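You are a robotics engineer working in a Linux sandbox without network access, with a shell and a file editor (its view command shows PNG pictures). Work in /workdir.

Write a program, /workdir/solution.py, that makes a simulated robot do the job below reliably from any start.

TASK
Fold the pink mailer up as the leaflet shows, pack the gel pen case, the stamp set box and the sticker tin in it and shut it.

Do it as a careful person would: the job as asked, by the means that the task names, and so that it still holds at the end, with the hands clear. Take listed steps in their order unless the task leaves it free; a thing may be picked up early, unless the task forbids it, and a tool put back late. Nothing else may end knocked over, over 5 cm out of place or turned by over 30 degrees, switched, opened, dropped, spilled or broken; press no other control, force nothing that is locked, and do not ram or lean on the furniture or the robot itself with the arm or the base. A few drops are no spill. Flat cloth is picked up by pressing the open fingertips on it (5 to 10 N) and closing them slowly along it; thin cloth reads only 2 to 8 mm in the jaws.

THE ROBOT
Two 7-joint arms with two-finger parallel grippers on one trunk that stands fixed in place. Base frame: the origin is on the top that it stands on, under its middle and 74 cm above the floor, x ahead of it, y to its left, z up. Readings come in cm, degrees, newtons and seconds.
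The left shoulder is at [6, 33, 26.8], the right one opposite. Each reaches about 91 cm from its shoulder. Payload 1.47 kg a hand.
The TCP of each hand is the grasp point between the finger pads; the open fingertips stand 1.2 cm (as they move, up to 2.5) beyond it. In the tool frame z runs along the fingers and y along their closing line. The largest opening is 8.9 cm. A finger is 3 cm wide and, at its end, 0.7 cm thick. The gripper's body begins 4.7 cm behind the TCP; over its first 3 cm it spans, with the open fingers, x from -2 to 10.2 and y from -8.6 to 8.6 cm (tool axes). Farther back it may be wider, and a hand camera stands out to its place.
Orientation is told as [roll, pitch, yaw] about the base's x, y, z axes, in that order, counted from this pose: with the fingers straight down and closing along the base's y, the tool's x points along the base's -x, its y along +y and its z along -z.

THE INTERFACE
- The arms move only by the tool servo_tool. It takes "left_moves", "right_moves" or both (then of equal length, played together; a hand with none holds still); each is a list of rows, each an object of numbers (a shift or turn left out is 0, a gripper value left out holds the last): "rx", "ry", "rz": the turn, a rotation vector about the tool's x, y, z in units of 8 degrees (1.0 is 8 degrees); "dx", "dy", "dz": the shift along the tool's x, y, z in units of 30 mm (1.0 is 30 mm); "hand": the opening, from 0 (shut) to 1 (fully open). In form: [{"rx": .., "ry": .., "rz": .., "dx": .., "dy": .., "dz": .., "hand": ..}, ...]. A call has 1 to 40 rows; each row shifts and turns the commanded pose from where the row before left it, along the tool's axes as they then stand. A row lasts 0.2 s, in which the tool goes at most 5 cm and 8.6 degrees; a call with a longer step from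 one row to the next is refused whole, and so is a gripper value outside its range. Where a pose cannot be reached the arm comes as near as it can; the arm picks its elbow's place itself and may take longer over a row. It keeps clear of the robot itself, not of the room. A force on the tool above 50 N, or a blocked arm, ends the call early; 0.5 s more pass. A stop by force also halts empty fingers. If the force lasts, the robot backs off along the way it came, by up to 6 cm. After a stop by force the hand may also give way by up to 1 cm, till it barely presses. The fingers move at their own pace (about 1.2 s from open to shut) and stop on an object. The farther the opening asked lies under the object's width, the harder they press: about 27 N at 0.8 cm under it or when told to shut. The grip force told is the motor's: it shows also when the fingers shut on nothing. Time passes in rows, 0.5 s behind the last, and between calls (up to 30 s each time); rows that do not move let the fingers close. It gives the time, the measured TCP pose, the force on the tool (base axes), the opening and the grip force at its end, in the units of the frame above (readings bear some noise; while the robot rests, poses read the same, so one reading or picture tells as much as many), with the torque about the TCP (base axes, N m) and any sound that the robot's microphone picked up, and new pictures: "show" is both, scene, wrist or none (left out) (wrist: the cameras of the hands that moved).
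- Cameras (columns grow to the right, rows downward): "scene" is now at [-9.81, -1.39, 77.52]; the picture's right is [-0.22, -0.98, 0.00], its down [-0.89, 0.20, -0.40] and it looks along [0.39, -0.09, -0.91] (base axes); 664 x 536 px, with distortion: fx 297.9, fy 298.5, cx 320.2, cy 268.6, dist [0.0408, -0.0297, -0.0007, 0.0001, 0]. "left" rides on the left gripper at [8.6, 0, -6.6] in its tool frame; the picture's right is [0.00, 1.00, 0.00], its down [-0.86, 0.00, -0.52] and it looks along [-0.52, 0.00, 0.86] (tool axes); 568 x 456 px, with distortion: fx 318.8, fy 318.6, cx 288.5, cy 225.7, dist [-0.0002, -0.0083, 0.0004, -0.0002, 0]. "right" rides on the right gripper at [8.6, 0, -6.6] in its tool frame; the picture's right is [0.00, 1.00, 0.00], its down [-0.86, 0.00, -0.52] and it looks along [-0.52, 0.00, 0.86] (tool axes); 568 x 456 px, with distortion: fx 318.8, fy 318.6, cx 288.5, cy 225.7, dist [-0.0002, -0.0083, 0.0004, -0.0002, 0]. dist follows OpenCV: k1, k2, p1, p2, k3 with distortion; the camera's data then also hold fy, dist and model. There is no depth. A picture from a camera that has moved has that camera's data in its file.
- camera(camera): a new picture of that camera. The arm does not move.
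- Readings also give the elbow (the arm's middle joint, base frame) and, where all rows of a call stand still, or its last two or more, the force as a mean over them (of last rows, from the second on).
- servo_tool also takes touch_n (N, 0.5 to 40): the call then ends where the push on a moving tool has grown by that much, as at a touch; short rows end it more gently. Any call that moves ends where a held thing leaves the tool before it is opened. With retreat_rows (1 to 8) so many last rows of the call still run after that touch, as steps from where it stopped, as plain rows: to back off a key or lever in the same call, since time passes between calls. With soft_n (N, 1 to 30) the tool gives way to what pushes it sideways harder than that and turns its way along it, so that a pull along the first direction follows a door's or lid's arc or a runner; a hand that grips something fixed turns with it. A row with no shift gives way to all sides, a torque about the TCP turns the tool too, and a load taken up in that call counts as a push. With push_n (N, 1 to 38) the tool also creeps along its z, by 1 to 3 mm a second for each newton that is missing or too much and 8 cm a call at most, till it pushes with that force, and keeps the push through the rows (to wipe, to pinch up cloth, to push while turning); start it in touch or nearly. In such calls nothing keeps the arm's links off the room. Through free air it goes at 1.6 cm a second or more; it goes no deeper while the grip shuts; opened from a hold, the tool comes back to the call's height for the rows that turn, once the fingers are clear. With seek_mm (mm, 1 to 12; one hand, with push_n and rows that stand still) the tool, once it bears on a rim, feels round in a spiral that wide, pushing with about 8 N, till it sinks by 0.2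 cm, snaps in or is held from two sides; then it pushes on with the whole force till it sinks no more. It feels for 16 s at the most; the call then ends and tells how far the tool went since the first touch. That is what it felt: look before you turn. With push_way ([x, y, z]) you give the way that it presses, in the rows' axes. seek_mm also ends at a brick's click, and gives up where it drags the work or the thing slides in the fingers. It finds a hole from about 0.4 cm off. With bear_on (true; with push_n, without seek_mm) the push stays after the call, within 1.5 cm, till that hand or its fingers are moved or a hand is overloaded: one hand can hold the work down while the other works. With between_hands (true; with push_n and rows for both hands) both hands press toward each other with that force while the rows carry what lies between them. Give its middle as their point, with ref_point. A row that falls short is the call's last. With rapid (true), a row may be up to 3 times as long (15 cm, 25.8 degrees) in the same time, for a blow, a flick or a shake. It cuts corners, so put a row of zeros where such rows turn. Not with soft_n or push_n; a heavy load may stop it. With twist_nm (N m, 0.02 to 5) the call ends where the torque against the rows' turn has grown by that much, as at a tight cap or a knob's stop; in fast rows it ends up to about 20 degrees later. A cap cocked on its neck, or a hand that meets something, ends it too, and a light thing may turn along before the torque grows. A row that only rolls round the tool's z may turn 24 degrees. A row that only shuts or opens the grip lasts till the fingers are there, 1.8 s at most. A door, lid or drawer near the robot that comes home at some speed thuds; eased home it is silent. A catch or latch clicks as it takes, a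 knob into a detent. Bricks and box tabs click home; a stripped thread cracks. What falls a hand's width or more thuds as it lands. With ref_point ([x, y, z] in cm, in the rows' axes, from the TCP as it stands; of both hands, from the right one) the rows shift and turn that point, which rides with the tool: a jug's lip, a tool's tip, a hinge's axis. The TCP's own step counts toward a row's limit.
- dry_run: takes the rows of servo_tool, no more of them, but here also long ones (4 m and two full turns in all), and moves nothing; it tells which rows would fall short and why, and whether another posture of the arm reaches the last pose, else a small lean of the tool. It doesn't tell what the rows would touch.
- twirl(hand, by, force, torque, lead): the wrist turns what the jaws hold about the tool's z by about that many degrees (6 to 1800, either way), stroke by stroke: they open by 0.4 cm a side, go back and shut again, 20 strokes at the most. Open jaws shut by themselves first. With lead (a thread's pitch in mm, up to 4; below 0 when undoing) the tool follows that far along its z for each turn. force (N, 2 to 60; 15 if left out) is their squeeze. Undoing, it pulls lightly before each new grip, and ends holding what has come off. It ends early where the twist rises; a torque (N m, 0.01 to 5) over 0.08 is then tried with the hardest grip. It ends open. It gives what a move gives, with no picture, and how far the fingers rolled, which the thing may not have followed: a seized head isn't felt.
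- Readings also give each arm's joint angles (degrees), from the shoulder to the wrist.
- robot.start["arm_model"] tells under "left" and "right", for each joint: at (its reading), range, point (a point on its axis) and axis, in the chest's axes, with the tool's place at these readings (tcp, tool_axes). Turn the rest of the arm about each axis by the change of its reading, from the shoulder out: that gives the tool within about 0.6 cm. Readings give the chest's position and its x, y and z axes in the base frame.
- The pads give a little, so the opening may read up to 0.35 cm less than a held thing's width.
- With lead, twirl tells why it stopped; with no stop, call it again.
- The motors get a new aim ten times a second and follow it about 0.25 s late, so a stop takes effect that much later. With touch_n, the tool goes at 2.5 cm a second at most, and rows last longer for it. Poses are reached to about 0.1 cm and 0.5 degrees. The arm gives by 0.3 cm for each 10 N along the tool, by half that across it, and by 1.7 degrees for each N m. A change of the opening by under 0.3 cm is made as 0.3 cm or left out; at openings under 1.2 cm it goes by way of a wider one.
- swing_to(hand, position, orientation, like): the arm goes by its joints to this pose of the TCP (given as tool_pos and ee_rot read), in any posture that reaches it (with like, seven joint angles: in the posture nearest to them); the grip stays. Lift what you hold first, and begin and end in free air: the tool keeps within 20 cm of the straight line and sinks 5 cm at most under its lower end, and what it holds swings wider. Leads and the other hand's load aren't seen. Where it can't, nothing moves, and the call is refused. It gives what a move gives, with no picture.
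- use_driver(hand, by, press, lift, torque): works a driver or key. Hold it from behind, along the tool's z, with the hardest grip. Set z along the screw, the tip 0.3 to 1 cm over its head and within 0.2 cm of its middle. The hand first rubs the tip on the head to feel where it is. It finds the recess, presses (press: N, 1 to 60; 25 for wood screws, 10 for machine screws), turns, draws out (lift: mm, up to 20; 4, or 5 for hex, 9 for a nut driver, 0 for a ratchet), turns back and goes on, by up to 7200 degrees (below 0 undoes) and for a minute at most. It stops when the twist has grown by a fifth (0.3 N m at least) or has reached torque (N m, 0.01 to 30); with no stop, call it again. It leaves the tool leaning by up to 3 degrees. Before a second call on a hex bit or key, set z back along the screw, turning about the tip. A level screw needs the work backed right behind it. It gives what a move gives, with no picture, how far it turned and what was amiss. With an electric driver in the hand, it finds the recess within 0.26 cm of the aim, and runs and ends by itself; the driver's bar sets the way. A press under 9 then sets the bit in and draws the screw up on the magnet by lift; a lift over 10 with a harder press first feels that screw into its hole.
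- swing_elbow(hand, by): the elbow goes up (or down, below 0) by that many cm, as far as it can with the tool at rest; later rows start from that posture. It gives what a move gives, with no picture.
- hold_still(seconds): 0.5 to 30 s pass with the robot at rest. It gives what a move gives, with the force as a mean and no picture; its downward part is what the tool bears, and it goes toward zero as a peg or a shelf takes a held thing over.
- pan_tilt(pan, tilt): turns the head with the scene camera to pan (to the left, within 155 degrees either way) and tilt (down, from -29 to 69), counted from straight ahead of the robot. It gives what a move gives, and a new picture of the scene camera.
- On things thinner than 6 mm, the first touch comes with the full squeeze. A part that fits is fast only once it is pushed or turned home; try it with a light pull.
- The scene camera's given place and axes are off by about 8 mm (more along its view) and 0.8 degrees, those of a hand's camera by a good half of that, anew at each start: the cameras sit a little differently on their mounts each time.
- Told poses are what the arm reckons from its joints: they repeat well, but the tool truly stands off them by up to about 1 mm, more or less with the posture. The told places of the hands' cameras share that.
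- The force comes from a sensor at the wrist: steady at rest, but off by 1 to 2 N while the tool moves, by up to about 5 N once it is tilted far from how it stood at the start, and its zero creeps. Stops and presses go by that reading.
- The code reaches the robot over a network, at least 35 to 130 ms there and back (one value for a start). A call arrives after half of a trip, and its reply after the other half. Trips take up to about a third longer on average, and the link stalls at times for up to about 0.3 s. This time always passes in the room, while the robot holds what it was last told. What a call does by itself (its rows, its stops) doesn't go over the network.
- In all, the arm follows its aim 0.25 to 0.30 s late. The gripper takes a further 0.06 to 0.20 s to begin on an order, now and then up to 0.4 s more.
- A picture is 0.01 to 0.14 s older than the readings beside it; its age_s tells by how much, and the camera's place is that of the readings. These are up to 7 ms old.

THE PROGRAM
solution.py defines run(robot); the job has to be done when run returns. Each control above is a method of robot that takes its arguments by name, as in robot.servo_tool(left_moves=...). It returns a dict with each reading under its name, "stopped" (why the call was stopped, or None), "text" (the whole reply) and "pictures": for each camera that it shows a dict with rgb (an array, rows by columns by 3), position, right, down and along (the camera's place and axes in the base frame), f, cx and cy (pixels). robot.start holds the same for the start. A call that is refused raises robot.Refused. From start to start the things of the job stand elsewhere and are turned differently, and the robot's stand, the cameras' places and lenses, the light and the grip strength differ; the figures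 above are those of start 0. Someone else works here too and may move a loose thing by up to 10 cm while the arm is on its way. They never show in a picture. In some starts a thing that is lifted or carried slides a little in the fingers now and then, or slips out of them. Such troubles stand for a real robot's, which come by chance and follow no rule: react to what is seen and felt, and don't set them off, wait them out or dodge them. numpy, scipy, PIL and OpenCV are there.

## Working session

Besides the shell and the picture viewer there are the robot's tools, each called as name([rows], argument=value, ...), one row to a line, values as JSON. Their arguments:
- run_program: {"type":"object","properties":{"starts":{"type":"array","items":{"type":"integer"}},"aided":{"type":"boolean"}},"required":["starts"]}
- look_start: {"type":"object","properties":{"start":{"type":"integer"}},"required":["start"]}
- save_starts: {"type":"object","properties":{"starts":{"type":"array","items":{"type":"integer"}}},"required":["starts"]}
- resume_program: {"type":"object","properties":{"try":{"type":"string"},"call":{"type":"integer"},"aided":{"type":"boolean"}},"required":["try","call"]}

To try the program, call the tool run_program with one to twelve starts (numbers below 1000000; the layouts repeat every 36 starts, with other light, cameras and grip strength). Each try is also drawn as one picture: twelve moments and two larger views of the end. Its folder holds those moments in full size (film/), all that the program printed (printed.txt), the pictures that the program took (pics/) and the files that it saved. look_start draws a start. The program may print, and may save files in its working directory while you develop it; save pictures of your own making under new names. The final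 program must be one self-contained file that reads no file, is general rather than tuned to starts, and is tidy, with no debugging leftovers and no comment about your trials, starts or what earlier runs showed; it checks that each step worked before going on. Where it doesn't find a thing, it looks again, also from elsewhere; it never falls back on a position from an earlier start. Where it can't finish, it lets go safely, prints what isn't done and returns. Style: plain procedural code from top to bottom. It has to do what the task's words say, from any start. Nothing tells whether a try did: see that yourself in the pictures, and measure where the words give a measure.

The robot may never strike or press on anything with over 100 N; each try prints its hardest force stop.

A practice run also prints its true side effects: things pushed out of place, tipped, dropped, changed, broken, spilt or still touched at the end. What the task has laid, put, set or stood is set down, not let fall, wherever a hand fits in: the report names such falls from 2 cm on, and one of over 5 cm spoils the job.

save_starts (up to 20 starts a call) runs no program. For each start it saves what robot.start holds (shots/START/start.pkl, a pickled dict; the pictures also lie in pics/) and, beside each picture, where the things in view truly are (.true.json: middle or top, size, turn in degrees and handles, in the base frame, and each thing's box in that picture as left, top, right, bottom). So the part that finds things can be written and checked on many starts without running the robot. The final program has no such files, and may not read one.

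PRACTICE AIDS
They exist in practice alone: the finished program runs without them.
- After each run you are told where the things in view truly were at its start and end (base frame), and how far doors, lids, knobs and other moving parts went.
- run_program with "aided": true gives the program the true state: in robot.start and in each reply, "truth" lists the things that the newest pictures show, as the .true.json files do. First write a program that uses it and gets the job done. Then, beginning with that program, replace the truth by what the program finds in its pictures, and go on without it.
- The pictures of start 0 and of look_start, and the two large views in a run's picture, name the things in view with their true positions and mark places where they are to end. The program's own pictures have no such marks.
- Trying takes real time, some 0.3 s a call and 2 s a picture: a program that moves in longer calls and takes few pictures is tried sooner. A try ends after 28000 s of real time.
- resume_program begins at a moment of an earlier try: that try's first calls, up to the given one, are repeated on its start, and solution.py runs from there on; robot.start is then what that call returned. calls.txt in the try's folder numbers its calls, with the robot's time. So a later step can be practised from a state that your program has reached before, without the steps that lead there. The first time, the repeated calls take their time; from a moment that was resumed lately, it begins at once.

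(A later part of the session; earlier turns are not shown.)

```bash
cd /workdir/src; wc -l *.py; cat a_core.py b_arm.py
```

```text
  236 a_core.py
  182 b_arm.py
   49 c_blank.py
  251 d_sight.py
  138 e_ways.py
  196 f_plan.py
  647 g_steps.py
 1699 total
import re

import numpy as np
import cv2
from scipy import ndimage
from scipy.spatial.transform import Rotation

# Lengths are in cm, angles in degrees, forces in newtons. A pose is a 4 x 4 matrix.
HANDS = ('left', 'right')
SIDE = {'left': 1, 'right': -1}
OTHER = {'left': 'right', 'right': 'left'}
X, Y, Z = np.eye(3)
FULL = 8.88
TOOL_DOWN = np.diag([-1.0, 1.0, -1.0])
STATE = {'clicks': 0, 'mount': {hand: np.zeros(6) for hand in HANDS}, 'folds': {}, 'items': {}}


class Trouble(Exception):
    """A step has failed and cannot be made good."""


# ---------------------------------------------------------------- geometry

def sin(a):
    return np.sin(np.radians(a))


def cos(a):
    return np.cos(np.radians(a))


def unit(v):
    return np.asarray(v, float) / np.linalg.norm(v)


def turn(axis, angle):
    return Rotation.from_rotvec(np.radians(angle) * np.asarray(axis, float)).as_matrix()


def pose(position, axes=np.eye(3)):
    T = np.eye(4)
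    T[:3, :3] = axes
    T[:3, 3] = position
    return T


def shift(x=0.0, y=0.0, z=0.0):
    return pose([x, y, z])


def about(point, axis, angle):
    """The turn about an axis through a point."""
    R = turn(axis, angle)
    return pose(np.asarray(point, float) - R @ point, R)


def flat_pose(x, y, yaw, z=0.0):
    return pose([x, y, z], turn(Z, yaw))


def yaw_of(T):
    return np.degrees(np.arctan2(T[1, 0], T[0, 0]))


def apply(T, points):
    return np.asarray(points, float) @ T[:3, :3].T + T[:3, 3]


def carried(frames, points):
    """Points as they lie in each of many frames."""
    return np.einsum('nij,kj->nki', frames[:, :3, :3], np.asarray(points, float)) + frames[:, None, :3, 3]


def inverse(T):
    return pose(-T[:3, :3].T @ T[:3, 3], T[:3, :3].T)


def tool_axes(wrist_side, camera_side):
    """Tool axes with the wrist and the camera towards the given sides of the fingertips."""
    z = -unit(wrist_side)
    x = unit(camera_side - z * np.dot(camera_side, z))
    return np.column_stack([x, np.cross(z, x), z])


def tip_length(width):
    """How far the fingertips stand beyond the TCP at this opening."""
    return np.sqrt(5.5 ** 2 - (width / 2 - 0.9) ** 2) - 3.0


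def fingers_at(point, axes, width=0.0, spot=(0.0, 0.0)):
    """The waypoint (pose, opening) that puts a spot (tool x, y) of the fingertips' plane on a point."""
    return pose(np.asarray(point, float) - axes @ [spot[0], spot[1], tip_length(width)], axes), width


def placed(T, waypoints):
    return [(T @ P, width) for P, width in waypoints]


# ---------------------------------------------------------------- moving

def measured(hand):
    reply = STATE['reply']
    axes = Rotation.from_euler('xyz', reply[hand + '_ee_rot'], degrees=True).as_matrix() @ TOOL_DOWN
    return pose(reply[hand + '_tool_pos'], axes)


def force(hand):
    return np.array(STATE['reply'][hand + '_wrist_force'], float)


def opening(hand):
    return STATE['reply'][hand + '_gripper_width']


def joints(hand):
    return np.array(STATE['reply'][hand + '_joint angles'], float)


def aim(hand):
    """The waypoint that the hand was last told."""
    return STATE['aim'][hand]


def take_measured_aim(hand):
    STATE['aim'][hand] = measured(hand), STATE['aim'][hand][1]


def split_into_rows(ways, step, swivel):
    """Waypoints for every row, per hand, from the hands' aims along their ways."""
    last = {hand: aim(hand) for hand in ways}
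    rows = {hand: [] for hand in ways}
    for targets in zip(*ways.values()):
        legs = {}
        for hand, (T, width) in zip(ways, targets):
            start = last[hand][0]
            legs[hand] = T[:3, 3] - start[:3, 3], Rotation.from_matrix(start[:3, :3].T @ T[:3, :3]).as_rotvec(), width
        count = int(max(max(1, np.ceil(np.linalg.norm(d) / step - 1e-6), np.ceil(np.degrees(np.linalg.norm(r)) / swivel - 1e-6))
                        for d, r, _ in legs.values()))
        for hand, (d, r, width) in legs.items():
            start, start_width = last[hand]
            for k in np.arange(1, count + 1) / count:
                axes = start[:3, :3] @ Rotation.from_rotvec(k * r).as_matrix()
                rows[hand].append((pose(start[:3, 3] + k * d, axes), start_width + k * (width - start_width)))
            last[hand] = rows[hand][-1]
    return rows


def row_between(a, b):
    step = inverse(a[0]) @ b[0]
    values = np.r_[step[:3, 3] / 3.0, Rotation.from_matrix(step[:3, :3]).as_rotvec(degrees=True) / 8.0]
    row = dict(zip(('dx', 'dy', 'dz', 'rx', 'ry', 'rz'), map(float, values)))
    if abs(a[1] - b[1]) > 1e-6:
        row['hand'] = float(np.clip(b[1] / FULL, 0, 1))
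    return row


def take_reply(reply):
    STATE['reply'] = reply
    STATE['clicks'] += sum(line.count('click') for line in reply['text'].splitlines() if line.startswith('heard'))
    return reply


def move_hands(ways, step=3.0, swivel=8.0, carrying=False, resumes=3, **options):
    """Takes one or both hands along their waypoints. Tells whether they got to the end."""
    rows = split_into_rows(ways, step, swivel)
    count = len(next(iter(rows.values())))
    for first in range(0, count, 40):
        moves = {}
        for hand in rows:
            part = [aim(hand)] + rows[hand][first:first + 40]
            moves[hand + '_moves'] = [row_between(a, b) for a, b in zip(part, part[1:])]
            STATE['aim'][hand] = part[-1]
        reply = take_reply(STATE['robot'].servo_tool(**moves, **options))
        if reply['stopped']:
            note('stopped:', reply['stopped'])
            # A stop drops the aims of both hands. One for card that parts from the fingers does no harm.
            row = re.search(r'row (\d+)', reply['stopped'])
            at = min(first + (int(row.group(1)) if row else 40), count) - 1
            rest = {hand: rows.get(hand, [aim(hand)] * count)[at:] for hand in HANDS}
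            for hand in HANDS:
                STATE['aim'][hand] = measured(hand), rest[hand][0][1]
            if carrying or not resumes or 'left the tool' not in reply['stopped']:
                return False
            return move_hands(rest, step, swivel, resumes=resumes - 1, **options)
        short = [hand for hand in rows if pose_gap(measured(hand), aim(hand)[0]) > 2.5]
        for hand in short:
            note('short:', hand, round(pose_gap(measured(hand), aim(hand)[0]), 1), joints(hand), [l for l in reply['text'].splitlines() if not l.startswith(('left_', 'right_', 'chest', 'head', 'time', 'truth'))])
            take_measured_aim(hand)
        if short:
            return False
    return True


def pose_gap(A, B):
    """The distance between two poses, a degree counting as 0.2 cm."""
    step = inverse(A) @ B
    return np.linalg.norm(step[:3, 3]) + 0.2 * np.degrees(Rotation.from_matrix(step[:3, :3]).magnitude())


def move(hand, way, step=3.0, swivel=8.0, **options):
    return move_hands({hand: way}, step, swivel, **options)


def nudge(hand, offset, step=3.0, **options):
    T, width = aim(hand)
    return move(hand, [(pose(offset) @ T, width)], step, **options)


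def grip(hand, width):
    """Opens or shuts the fingers and gives the opening that they reach."""
    STATE['aim'][hand] = aim(hand)[0], width
    if take_reply(STATE['robot'].servo_tool(**{hand + '_moves': [{'hand': float(width / FULL)}, {'dx': 0.0}]}))['stopped']:
        note('grip stopped', STATE['reply']['stopped'])
        aims = {h: [aim(h)] * 4 for h in HANDS}
        for h in HANDS:
            take_measured_aim(h)
        move_hands(aims)
    return opening(hand)


def wait(seconds):
    take_reply(STATE['robot'].hold_still(seconds=float(seconds)))


def press_down(hand, push):
    """Lowers a hand that hovers just over something until it bears on it with this force."""
    zero = force(hand)[2]
    nudge(hand, -0.7 * Z, 0.35)
    for _ in range(6):
        missing = push - (force(hand)[2] - zero)
        if missing < 0.15 * push:
            return True
        nudge(hand, -np.clip(missing / 30, 0.1, 0.6) * Z, 0.3)
    return False


# ---------------------------------------------------------------- the arms' reach

SHORTEST, UPRIGHT_SHORTEST, LONGEST = 14.5, 11.5, 62.0


def load_arms(start):
    chest = pose(start['chest position'], np.array(start['chest axes']).T)
    STATE['arms'] = {}
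    for hand in HANDS:
        model = start['arm_model'][hand]
        axes = np.array([unit(a) for a in model['axis']]) @ chest[:3, :3].T
        cross = np.array([np.cross(np.eye(3), a) for a in axes])
        tool = chest @ pose(model['tcp'], Rotation.from_matrix(np.array(model['tool_axes']).T).as_matrix())
        STATE['arms'][hand] = dict(at=np.array(model['at']), range=np.array(model['range']), axes=axes, cross=cross,
                                   cross2=cross @ cross, points=apply(chest, model['point']), tool=tool)


def forward(hand, angles):
    """The tool's pose and the joints' points and axes at these joint angles."""
    arm = STATE['arms'][hand]
    change = np.radians(angles - arm['at'])[:, None, None]
    turns = np.eye(3) + np.sin(change) * arm['cross'] + (1 - np.cos(change)) * arm['cross2']
    R, p, points, axes = np.eye(3), np.zeros(3), np.empty((7, 3)), np.empty((7, 3))
    for i in range(7):
        points[i], axes[i] = R @ arm['points'][i] + p, R @ arm['axes'][i]
        R = R @ turns[i]
        p = points[i] - R @ arm['points'][i]
    return pose(p, R) @ arm['tool'], points, axes


def solve_joints(hand, T, angles, rounds=40, settle=0):
    """Joint angles near the given ones that reach a pose, or None. The first `settle` rounds also ease the posture."""
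    low, high = (STATE['arms'][hand]['range'] + [4, -4]).T
    for k in range(rounds):
        now, points, axes = forward(hand, angles)
        error = np.r_[T[:3, 3] - now[:3, 3], 25 * cv2.Rodrigues(T[:3, :3] @ now[:3, :3].T)[0].ravel()]
        size = np.linalg.norm(error)
        if size < 0.1 and k >= settle:
            return angles
        J = np.vstack([np.cross(axes, now[:3, 3] - points).T, 25 * axes.T])
        J_inv = J.T @ np.linalg.inv(J @ J.T + 2.0 * np.eye(6))
        change = J_inv @ error * min(1, 12 / (size + 1e-9))
        if k < settle:
            ease = -0.3 * ((2 * angles - low - high) / (high - low)) ** 5 - np.radians(angles) * [0, 0, 0.1, 0, 0.03, 0, 0]
            change += ease - J_inv @ (J @ ease)
        angles = np.clip(angles + np.degrees(change), low, high)
    return None


def strain(hand, angles):
    low, high = STATE['arms'][hand]['range'].T
    return np.sum(((2 * angles - low - high) / (high - low)) ** 6) + np.radians(angles) ** 2 @ [0, 0, 0.3, 0, 0.05, 0, 0]


def posture_for(hand, T):
    """Easy joint angles for a pose, or None."""
    arm = STATE['arms'][hand]
    wrist = apply(T, [0, 0, -25]) - arm['points'][0]
    bearing = np.degrees(np.arctan2(wrist[1], wrist[0])) * np.sign(arm['axes'][0][2])
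    found = []
    for twist, bend in ((0, 70), (70, 70), (-70, 70), (0, -20)):
        for roll in (-100, 100):
            found.append(solve_joints(hand, T, np.array([bearing, 10, 0, 90, twist, bend, roll], float), 60, 35))
    return min((angles for angles in found if angles is not None), key=lambda angles: strain(hand, angles), default=None)


def swing(hand, waypoint):
    """Goes by the joints to a waypoint in free air, in an easy posture."""
    T, width = waypoint
    angles = posture_for(hand, T)
    if angles is None:
        note('no posture', hand, T[:3, 3])
        return False
    orientation = Rotation.from_matrix(T[:3, :3] @ TOOL_DOWN).as_euler('xyz', degrees=True)
    try:
        take_reply(STATE['robot'].swing_to(hand=hand, position=T[:3, 3].tolist(), orientation=orientation.tolist(), like=angles.tolist()))
    except STATE['robot'].Refused as why:
        note('swing refused', hand, why)
        return False
    if STATE['reply']['stopped'] or pose_gap(measured(hand), T) > 1.0:
        note('swing stopped', STATE['reply']['stopped'])
        take_measured_aim(hand)
        return False
    STATE['aim'][hand] = T, aim(hand)[1]
    return True


def untwist(hand):
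    """Where a free arm has wound itself into a strained posture, swings it into an easy one, high over the table."""
    here, now = aim(hand), strain(hand, joints(hand))
    if now < 0.7:
        return
    above = eased(hand, (shift(z=max(40 - here[0][2, 3], 0)) @ here[0], here[1]))
    angles = posture_for(hand, above[0])
    if angles is not None and strain(hand, angles) < now - 0.45:
        note('untwist', hand, joints(hand).round(), angles.round())
        move(hand, [above], 4.5)
        swing(hand, above)
        move(hand, [here], 4.5)


def shoulder(hand):
    return STATE['arms'][hand]['points'][0]


def stretch(hand, T):
    """How far the middle of the wrist is from the shoulder, for one pose of the tool or for many."""
    z = T[..., :3, 2]
    line = T[..., :3, 3] - 26.9 * z - shoulder(hand)
    along = np.sum(line * z, axis=-1)
    return np.hypot(along, np.linalg.norm(line - along[..., None] * z, axis=-1) - 7.6)


def wrist_roll(hand, T):
    """How far the camera's side is turned from the way that the arm points."""
    out = T[..., :2, 3] - 26.9 * T[..., :2, 2] - shoulder(hand)[:2]
    return (np.degrees(np.arctan2(T[..., 1, 0], T[..., 0, 0]) - np.arctan2(out[..., 1], out[..., 0])) + 180) % 360 - 180


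def eased(hand, waypoint):
    """The waypoint, with the wrist leaning towards the shoulder as far as the arm's length asks."""
    T, width = waypoint
    tips = apply(T, [0, 0, tip_length(width)])
    for _ in range(90):
        if stretch(hand, T) <= LONGEST:
            break
        T = about(tips, unit(np.cross(shoulder(hand) - tips, T[:3, 2])), 0.5) @ T
    return T, width


def polar(hand, T, roll):
    """A pose as seen from the shoulder: bearing, distance, height, the camera's roll (near the given one) and the lean."""
    x, y, z = T[:3, 3] - shoulder(hand) * [1, 1, 0]
    bearing = np.degrees(np.arctan2(y, x))
    axis = np.cross(-Z, T[:3, 2])
    lean = axis / np.sinc(np.arccos(np.clip(-T[2, 2], -1, 1)) / np.pi)
    heading = yaw_of(Rotation.from_rotvec(-lean).as_matrix() @ T[:3, :3])
    return np.array([bearing, np.hypot(x, y), z, roll + (heading - bearing - roll + 180) % 360 - 180, *lean[:2]])


def round_shoulder(hand, start, end, height=0.0):
    """A way between two waypoints that goes round the shoulder, no lower than a height."""
    roll = wrist_roll(hand, start[0])
    if abs(roll) > 120 and pose_gap(start[0], measured(hand)) < 3:
        roll = SIDE[hand] * joints(hand)[6]
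    ends = np.array([polar(hand, start[0], roll), polar(hand, end[0], wrist_roll(hand, end[0]))])
    ends[:, 2] = np.maximum(ends[:, 2], height)
    count = 2 + int(np.max(np.abs(ends[1] - ends[0])[:4] / [12, 12, 12, 30]))
    way = []
    for bearing, distance, z, roll, *lean in np.linspace(*ends, count):
        axes = Rotation.from_rotvec([*lean, 0]).as_matrix() @ turn(Z, bearing + roll + 180) @ TOOL_DOWN
        way.append(eased(hand, (pose(shoulder(hand) * [1, 1, 0] + [distance * cos(bearing), distance * sin(bearing), z], axes), end[1])))
    return way + [end] if pose_gap(way[-1][0], end[0]) > 0.1 else way


def travel(hand, waypoint, height=0.0, step=4.5, carrying=False):
    """Takes a hand through free air to a waypoint, no lower than a height on the way."""
    way = round_shoulder(hand, aim(hand), waypoint, height)
    if move(hand, way, step, 8.4, carrying=carrying):
        return True
    above = max(way[-2:], key=lambda w: w[0][2, 3]) if height else waypoint
    return not STATE['reply']['stopped'] and swing(hand, above) and move(hand, [waypoint], step, carrying=carrying)


def hand_balls(width):
    """Balls (middle in the tool's frame, radius) that cover a hand and its wrist."""
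    tip = tip_length(width)
    fingers = [(x, s * (width / 2 + y), tip - z, r) for s in (1, -1)
               for x, y, z, r in ((0.8, 0.3, 0.7, 1.0), (-0.8, 0.3, 0.7, 1.0), (0, 0.6, 2.2, 1.7), (0, 1.0, 4.2, 1.8), (0, 2.6, 6.3, 2.0))]
    return np.array(fingers + [(0, 0, -6.5, 2.8), (0, 4.5, -7.5, 2.4), (0, -4.5, -7.5, 2.4), (8.8, 0, -6.8, 3.0), (6, 0, -10, 3.0),
                               (-3.5, 0, -10.6, 3.0), (0, 0, -11.5, 5.0), (0, 0, -17, 4.8), (0, 0, -22, 4.8), (0, 0, -27, 5.2)])


def robot_balls(hand):
    """Balls in the base frame that cover an arm as it stands."""
    balls = hand_balls(opening(hand))
    _, points, _ = forward(hand, joints(hand))
    chain = [points[0] * [1, 1, 0], points[0], points[3], points[5], points[6]]
    links = [np.r_[p, 6.5] for a, b in zip(chain, chain[1:]) for p in np.linspace(a, b, 8)]
    return np.vstack([np.c_[apply(measured(hand), balls[:, :3]), balls[:, 3]], links])
```

```bash
cd /workdir/src; cat c_blank.py d_sight.py
```

```text
# ---------------------------------------------------------------- the mailer
# Its frame lies on the table under the middle of its floor: x to the front wall, y to the left.

CARD = 0.3
HALF_DEPTH, HALF_WIDTH, WALL = 5.75, 9.58, 6.65
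EAR_HINGE, WING_HINGE, LID_HINGE, TUCK_HINGE = 9.25, 8.42, -12.49, -23.65


def both_halves(half):
    return half + [(x, -y) for x, y in half[::-1]]


def list_panels():
    """Per panel, as the blank lies flat: its parent, a point of its crease, the way it extends and its outline."""
    panels = {
        'floor': (None, None, None, both_halves([(5.75, 9.58), (-5.75, 9.58)])),
        'front': ('floor', (5.75, 0), (1, 0), both_halves([(12.4, 9.25), (5.75, 9.25)])),
        'back': ('floor', (-5.75, 0), (-1, 0), both_halves([(-5.75, 9.25), (LID_HINGE, 9.25)])),
        'lid': ('back', (LID_HINGE, 0), (-1, 0), both_halves([(LID_HINGE, 8.42), (TUCK_HINGE, 8.42)])),
        'tuck': ('lid', (TUCK_HINGE, 0), (-1, 0), both_halves([(TUCK_HINGE, 8.0), (-27.7, 8.0), (-29.15, 7.4), (-29.78, 6.0)]))}
    ear = [(6.03, 9.25), (12.2, 9.25), (12.2, 11.7), (10.7, 14.55), (6.03, 14.55)]
    for hand, s in SIDE.items():
        for name, parent, crease, outline in (
                ('front ear', 'front', EAR_HINGE, ear),
                ('back ear', 'back', EAR_HINGE, [(-x, y) for x, y in ear]),
                ('outer', 'floor', 9.58, [(5.9, 9.58), (5.9, 16.28), (-5.9, 16.28), (-5.9, 9.58)]),
                ('top', hand + ' outer', 16.28, [(5.45, 16.28), (5.45, 16.97), (-5.45, 16.97), (-5.45, 16.28)]),
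                ('inner', hand + ' top', 16.97, [(5.45, 16.97), (5.2, 23.45), (-5.2, 23.45), (-5.45, 16.97)]),
                ('wing', 'lid', WING_HINGE, [(-12.7, 8.42), (-13.35, 10.3), (-15.0, 12.5), (-17.6, 14.22), (-20.95, 14.22), (-23.0, 8.42)])):
            panels[hand + ' ' + name] = parent, (0, s * crease), (0, s), [(x, s * y) for x, y in outline]
    return panels


PANELS = list_panels()


def panel_poses(folds):
    """Where each panel has gone from the flat blank, given the creases' angles."""
    poses = {}
    for name, (parent, crease, way, _) in PANELS.items():
        if parent is None:
            poses[name] = np.eye(4)
        elif folds.get(name):
            poses[name] = poses[parent] @ about([*crease, CARD / 2], np.cross([*way, 0], Z), folds[name])
        else:
            poses[name] = poses[parent]
    return poses


# ---------------------------------------------------------------- seeing

POST = np.array([(-7, 0, z, 5.0) for z in range(0, 45, 4)])
MOUNT_DOUBT = np.array([0.4, 0.4, 0.7, 0.45, 0.45, 0.45])


def take_picture(hand):
    picture = dict(STATE['robot'].camera(camera=hand)['pictures'][hand], hand=hand)
    picture['balls'] = np.vstack([robot_balls(h) for h in HANDS] + [POST])
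    return prepared(picture)


def prepared(picture):
    """The picture with its tints (red and blue against green), its pinkness and the part that the robot leaves free."""
    rgb = cv2.GaussianBlur(picture['rgb'].astype(np.float32), (0, 0), 0.7)
    logs = np.log(rgb + 10)
    red, blue = logs[..., 0] - logs[..., 1], logs[..., 2] - logs[..., 1]
    pink = np.clip(np.minimum(red + blue, 2 * (red - blue)), 0, 0.6) * np.clip((rgb[..., 0] - 30) / 35, 0, 1)
    free = np.ones(pink.shape, np.uint8)
    balls = picture['balls']
    depths = apply(inverse(camera_pose(picture)), balls[:, :3])[:, 2]
    for pixel, radius, depth in zip(project(picture, balls[:, :3]), balls[:, 3], depths):
        if depth > 2 * radius:
            cv2.circle(free, tuple(int(c) for c in pixel), int(picture['f'] * radius / depth), 0, -1)
    return dict(picture, red=red, blue=blue, light=rgb.mean(-1), pink=pink, free=free.astype(np.float32))


def camera_pose(picture, mount=None):
    """The camera's pose: as told, and corrected for the way it sits on its mount."""
    mount = STATE['mount'][picture['hand']] if mount is None else mount
    told = pose(picture['position'], np.column_stack([picture['right'], picture['down'], picture['along']]))
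    return told @ pose(mount[:3], Rotation.from_rotvec(mount[3:], degrees=True).as_matrix())


def project(picture, points, mount=None):
    p = apply(inverse(camera_pose(picture, mount)), points)
    x, y = np.moveaxis(p[..., :2] / np.maximum(p[..., 2:], 0.5), -1, 0)
    k1, k2, p1, p2, k3 = picture['dist']
    r2 = np.minimum(x * x + y * y, 2.0)
    gain = 1 + r2 * (k1 + r2 * (k2 + r2 * k3))
    near = r2 < 2.0
    return np.stack([picture['cx'] + picture['f'] * (x * gain + near * (2 * p1 * x * y + p2 * (r2 + 2 * x * x))),
                     picture['cy'] + picture['fy'] * (y * gain + near * (2 * p2 * x * y + p1 * (r2 + 2 * y * y)))], -1)


def sample(image, pixels):
    pixels = np.clip(pixels, -100, 2000).astype(np.float32)
    return cv2.remap(image, pixels[..., 0], pixels[..., 1], cv2.INTER_LINEAR)


def plane(corner, size, cell, z):
    """The points of a level grid; rows run along x and columns along y."""
    x, y = np.meshgrid(*[c + np.arange(0, s, cell) for c, s in zip(corner, size)], indexing='ij')
    return np.stack([x, y, np.full_like(x, z, float)], -1)


def stencil(outlines, yaw, cell, reach):
    """A mask of outlines turned by an angle, with their origin in its middle."""
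    half = int(reach / cell)
    mask = np.zeros((2 * half + 1,) * 2, np.uint8)
    for corners in outlines:
        corners = np.asarray(corners, float)[:, :2] @ turn(Z, yaw)[:2, :2].T / cell + half
        cv2.fillPoly(mask, [np.round(corners[:, ::-1] * 16).astype(np.int32)], 255, cv2.LINE_AA, 4)
    return mask.astype(np.float32) / 255


def correlate(grid, mask):
    return cv2.filter2D(grid.astype(np.float32), -1, mask, borderType=cv2.BORDER_CONSTANT)


def list_rim_points():
    """Points along the panels' edges: the panel's number, the point and one a little outside it."""
    rows = []
    for number, panel in enumerate(PANELS.values()):
        corners = np.array(panel[3], float)
        for a, b in zip(corners, np.roll(corners, -1, 0)):
            out = unit([b[1] - a[1], a[0] - b[0]])
            out *= np.sign(out @ (a + b - 2 * corners.mean(0)))
            count = int(np.linalg.norm(b - a) / 0.6)
            along = unit(b - a)
            for share in (np.arange(count) + 0.5) / max(count, 1):
                p = a + share * (b - a)
                rows.append([number, *p, CARD / 2, *(p + 0.2 * along), CARD / 2, *(p + 0.2 * out), CARD / 2])
    rows = np.array(rows)
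    return rows[:, 0].astype(int), rows[:, 1:].reshape(-1, 3, 3)


RIM_PANEL, RIM_POINTS = list_rim_points()


def rim_points(B, folds):
    poses = (B @ np.array(list(panel_poses(folds).values())))[RIM_PANEL]
    return np.einsum('nij,nkj->nki', poses[:, :3, :3], RIM_POINTS) + poses[:, None, :3, 3]


def silhouette(picture, B, folds, mount=None):
    mask = np.zeros(picture['pink'].shape, np.uint8)
    for name, T in panel_poses(folds).items():
        corners = project(picture, apply(B @ T, [(x, y, CARD / 2) for x, y in PANELS[name][3]]), mount)
        cv2.fillPoly(mask, [np.round(np.clip(corners, -2000, 2000) * 16).astype(np.int32)], 1, cv2.LINE_8, 4)
    return mask.astype(np.float32)


def outline(picture, B, folds, mount=None):
    """The rim points that lie on the model's outline in a picture: their numbers, places, normals and pixels to the cm."""
    points = rim_points(B, folds)
    at, along, out = np.moveaxis(project(picture, points, mount), 1, 0)
    normal = (along - at)[:, ::-1] * [1, -1]
    normal /= np.linalg.norm(normal, axis=1, keepdims=True) + 1e-9
    normal *= np.sign(np.sum(normal * (out - at), 1, keepdims=True))
    scale = picture['f'] / np.linalg.norm(points[:, 0] - picture['position'], axis=1, keepdims=True)
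    across = at[:, None] + normal[:, None] * (scale * [-0.5, 0.3, 0.55, 0.9])[..., None]
    inside = sample(silhouette(picture, B, folds, mount), across) > 0.5
    chosen = np.flatnonzero(inside[:, 0] & ~inside[:, 1:].any(1) & (sample(picture['free'], across).min(1) > 0.99))
    return chosen, at[chosen], normal[chosen], scale[chosen]


def match_edges(picture, B, folds, mount, reach):
    """Pairs the model's outline with pink edges up to a distance away.
    Gives the rim points' numbers, their normals, the edges' places in the picture, and how many were looked for."""
    chosen, at, normal, scale = outline(picture, B, folds, mount)
    if not len(chosen):
        return chosen, normal, at, 0
    steps = np.arange(-int(reach * scale.max()) - 4, int(reach * scale.max()) + 5)
    line = at[:, None] + normal[:, None] * steps[:, None]
    profile = sample(picture['pink'], line)
    drop = (profile[:, :-4] + profile[:, 1:-3] - profile[:, 3:-1] - profile[:, 4:]) / 2
    steps = steps[2:-2]
    worth = np.minimum(drop, 0.2 + 0.2 * drop) * (1 - 0.5 * (steps / (reach * scale + 1)) ** 2) * (sample(picture['free'], line)[:, 2:-2] > 0.99)
    best = np.clip(np.argmax(worth, 1), 1, len(steps) - 2)
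    rows = np.arange(len(best))
    before, peak, after = (drop[rows, best + k] for k in (-1, 0, 1))
    offset = steps[best] + np.clip(0.5 * (after - before) / np.maximum(2 * peak - before - after, 1e-3), -1.5, 1.5)
    good = (peak > 0.13) & (worth[rows, best] > 0.07)
    return chosen[good], normal[good], (at + normal * offset[:, None])[good], len(chosen)


def fit_mailer(pictures, B, folds, loose=(), calibrate=False, reaches=(2.0, 1.2, 0.7, 0.4, 0.3)):
    """Fits the mailer's pose, its loose creases and perhaps the cameras' mounts to the outline in pictures.
    Gives the pose, the creases' angles, the mounts and the share of the outline that agrees."""
    count = 3 + len(loose)
    doubt = np.r_[3.0, 3.0, 10.0, [15.0] * len(loose), np.tile(MOUNT_DOUBT, 2 * calibrate)]
    values = np.r_[np.zeros(count), [m for hand in HANDS for m in STATE['mount'][hand]] * calibrate]

    def model(values):
        mounts = dict(zip(HANDS, values[count:].reshape(2, 6))) if calibrate else STATE['mount']
        return B @ flat_pose(*values[:3]), dict(folds, **{n: folds.get(n, 0) + v for n, v in zip(loose, values[3:])}), mounts

    def misses(values):
        now, angles, mounts = model(values)
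        points = rim_points(now, angles)[:, 0]
        return np.concatenate([np.sum((project(p, points[chosen], mounts[p['hand']]) - edges) * normal, 1)
                               for p, (chosen, normal, edges, _) in zip(pictures, matches)])

    for reach in reaches:
        now, angles, mounts = model(values)
        matches = [match_edges(p, now, angles, mounts[p['hand']], reach) for p in pictures]
        for _ in range(3):
            miss = misses(values)
            J = np.array([misses(values + 0.01 * e) - miss for e in np.eye(len(values))]).T / 0.01
            weight = 0.4 / (1 + (miss / (4.0 * reach)) ** 2) ** 2
            values = values - np.linalg.solve(J.T * weight @ J + np.diag(doubt ** -2), J.T * weight @ miss + values / doubt ** 2)
    looked = sum(m[3] for m in matches)
    return (*model(values), np.sum(np.abs(misses(values)) < 2.0) / max(looked, 40))


def search_mailer(picture, B, folds):
    """The pose near B at which the mailer's outline best parts pink from the rest of a picture."""
    chosen = outline(picture, B, folds)[0]
    if not len(chosen):
        return B
    points = rim_points(np.eye(4), folds)[chosen]
    frames = np.array([B @ flat_pose(x, y, yaw) for x in np.arange(-12, 13, 1.5) for y in np.arange(-12, 13, 1.5) for yaw in range(-42, 43, 7)])
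    inner, outer = (sample(np.minimum(picture['pink'], 0.3), project(picture, carried(frames, points[:, 0] + k * (points[:, 2] - points[:, 0]))))
                    for k in (-5, 5))
    return frames[np.argmax(np.mean(inner - outer, 1))]


# ---------------------------------------------------------------- the map of the table

MAP_CORNER, MAP_SIZE = np.array([-20.0, -110.0]), (120, 220)
BLANK_OUTLINES = [panel[3] for panel in PANELS.values()]


def map_layers(pictures):
    """Per square centimetre of the table's plane: whether it is seen, pink, dark or of the table's colour."""
    grid = plane(MAP_CORNER - 0.25, MAP_SIZE, 0.5, 0.0)
    nearest = np.full(grid.shape[:2], np.inf)
    layers = np.zeros(grid.shape[:2] + (4,), np.float32)
    for picture in pictures:
        pixels = project(picture, grid)
        red, blue, light, pink, free = (sample(picture[name], pixels) for name in ('red', 'blue', 'light', 'pink', 'free'))
        seen = free > 0.99
        bright = np.percentile(light[seen], 90)
        plain = seen & (light > 0.6 * bright) & (pink < 0.2)
        table = (np.hypot(red - np.median(red[plain]), 0.7 * (blue - np.median(blue[plain]))) < 0.11) & (light > 0.35 * bright)
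        distance = np.where(seen, np.linalg.norm(grid - picture['position'], axis=-1), np.inf)
        layers[distance < nearest] = np.stack([seen, pink > 0.25, light < 0.3 * bright, table], -1)[distance < nearest]
        nearest = np.minimum(nearest, distance)
    return np.moveaxis(cv2.resize(layers, MAP_SIZE[::-1], interpolation=cv2.INTER_AREA), -1, 0)


def find_blank(pictures):
    """The flat blank's rough pose in the pictures, or None."""
    seen, pink, dark, table = map_layers(pictures)
    best = 0, None
    for yaw in range(-180, 180, 4):
        inner = stencil(BLANK_OUTLINES, yaw, 1.0, 35)
        around = cv2.dilate(inner, np.ones((5, 5))) - inner
        score = (correlate(pink - (seen - pink), inner) - correlate(pink, around)) / inner.sum()
        cell = np.unravel_index(np.argmax(score), score.shape)
        if score[cell] > best[0]:
            best = score[cell], flat_pose(*(MAP_CORNER + cell), yaw)
    return best[1] if best[0] > 0.4 else None


# ---------------------------------------------------------------- the things to pack

# Their length, width and height, and their tint (red, blue) against the table.
ITEMS = {'gel pen case': ((13.5, 4.0, 1.6), (-0.75, 0.0)),
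         'stamp set box': ((9.5, 4.8, 1.7), (0.0, -0.7)),
         'sticker tin': ((7.0, 4.5, 1.6), (0.1, 0.45))}
BOARD = 0.6


def oblong(length, width):
    return both_halves([(length / 2, width / 2), (-length / 2, width / 2)])


def find_item(picture, name, corner, size, cell, base=BOARD, yaws=range(0, 180, 6)):
    """Looks in a part of the table for an item's coloured rim round its white label. Gives how well it fits, and its pose."""
    (length, width, height), tint = ITEMS[name]
    pixels = project(picture, plane(corner, size, cell, base + height))
    red, blue, light, free = (sample(picture[layer], pixels) for layer in ('red', 'blue', 'light', 'free'))
    tints = np.stack([red - 0.11, blue + 0.16], -1)
    along, aside = tints @ unit(tint), np.abs(tints @ unit([-tint[1], tint[0]]))
    colour = np.clip((along - 1.5 * np.maximum(aside - 0.12, 0)) / np.linalg.norm(tint), 0, 1) * np.clip(light / 40, 0, 1) * free
    scores = []
    for yaw in yaws:
        whole, label, halo = (stencil([oblong(*s)], yaw, cell, length / 2 + 2) for s in (
            (length, width), (0.72 * length, 0.56 * width), (length + 3, width + 3)))
        rim = (whole - label) / np.sum(whole - label)
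        rest = 0.6 * label / label.sum() + 0.4 * (halo - whole) / np.sum(halo - whole)
        on_rim, off_rim = correlate(colour, rim), correlate(colour, rest)
        spread = np.sqrt(np.maximum(2 * correlate(colour ** 2, rim + rest) - (on_rim + off_rim) ** 2, 0))
        scores.append((on_rim - off_rim) / (spread + 0.12))
    scores = np.array(scores)
    k, i, j = np.unravel_index(np.argmax(scores), scores.shape)
    return scores[k, i, j], flat_pose(corner[0] + i * cell, corner[1] + j * cell, yaws[k], base)
```

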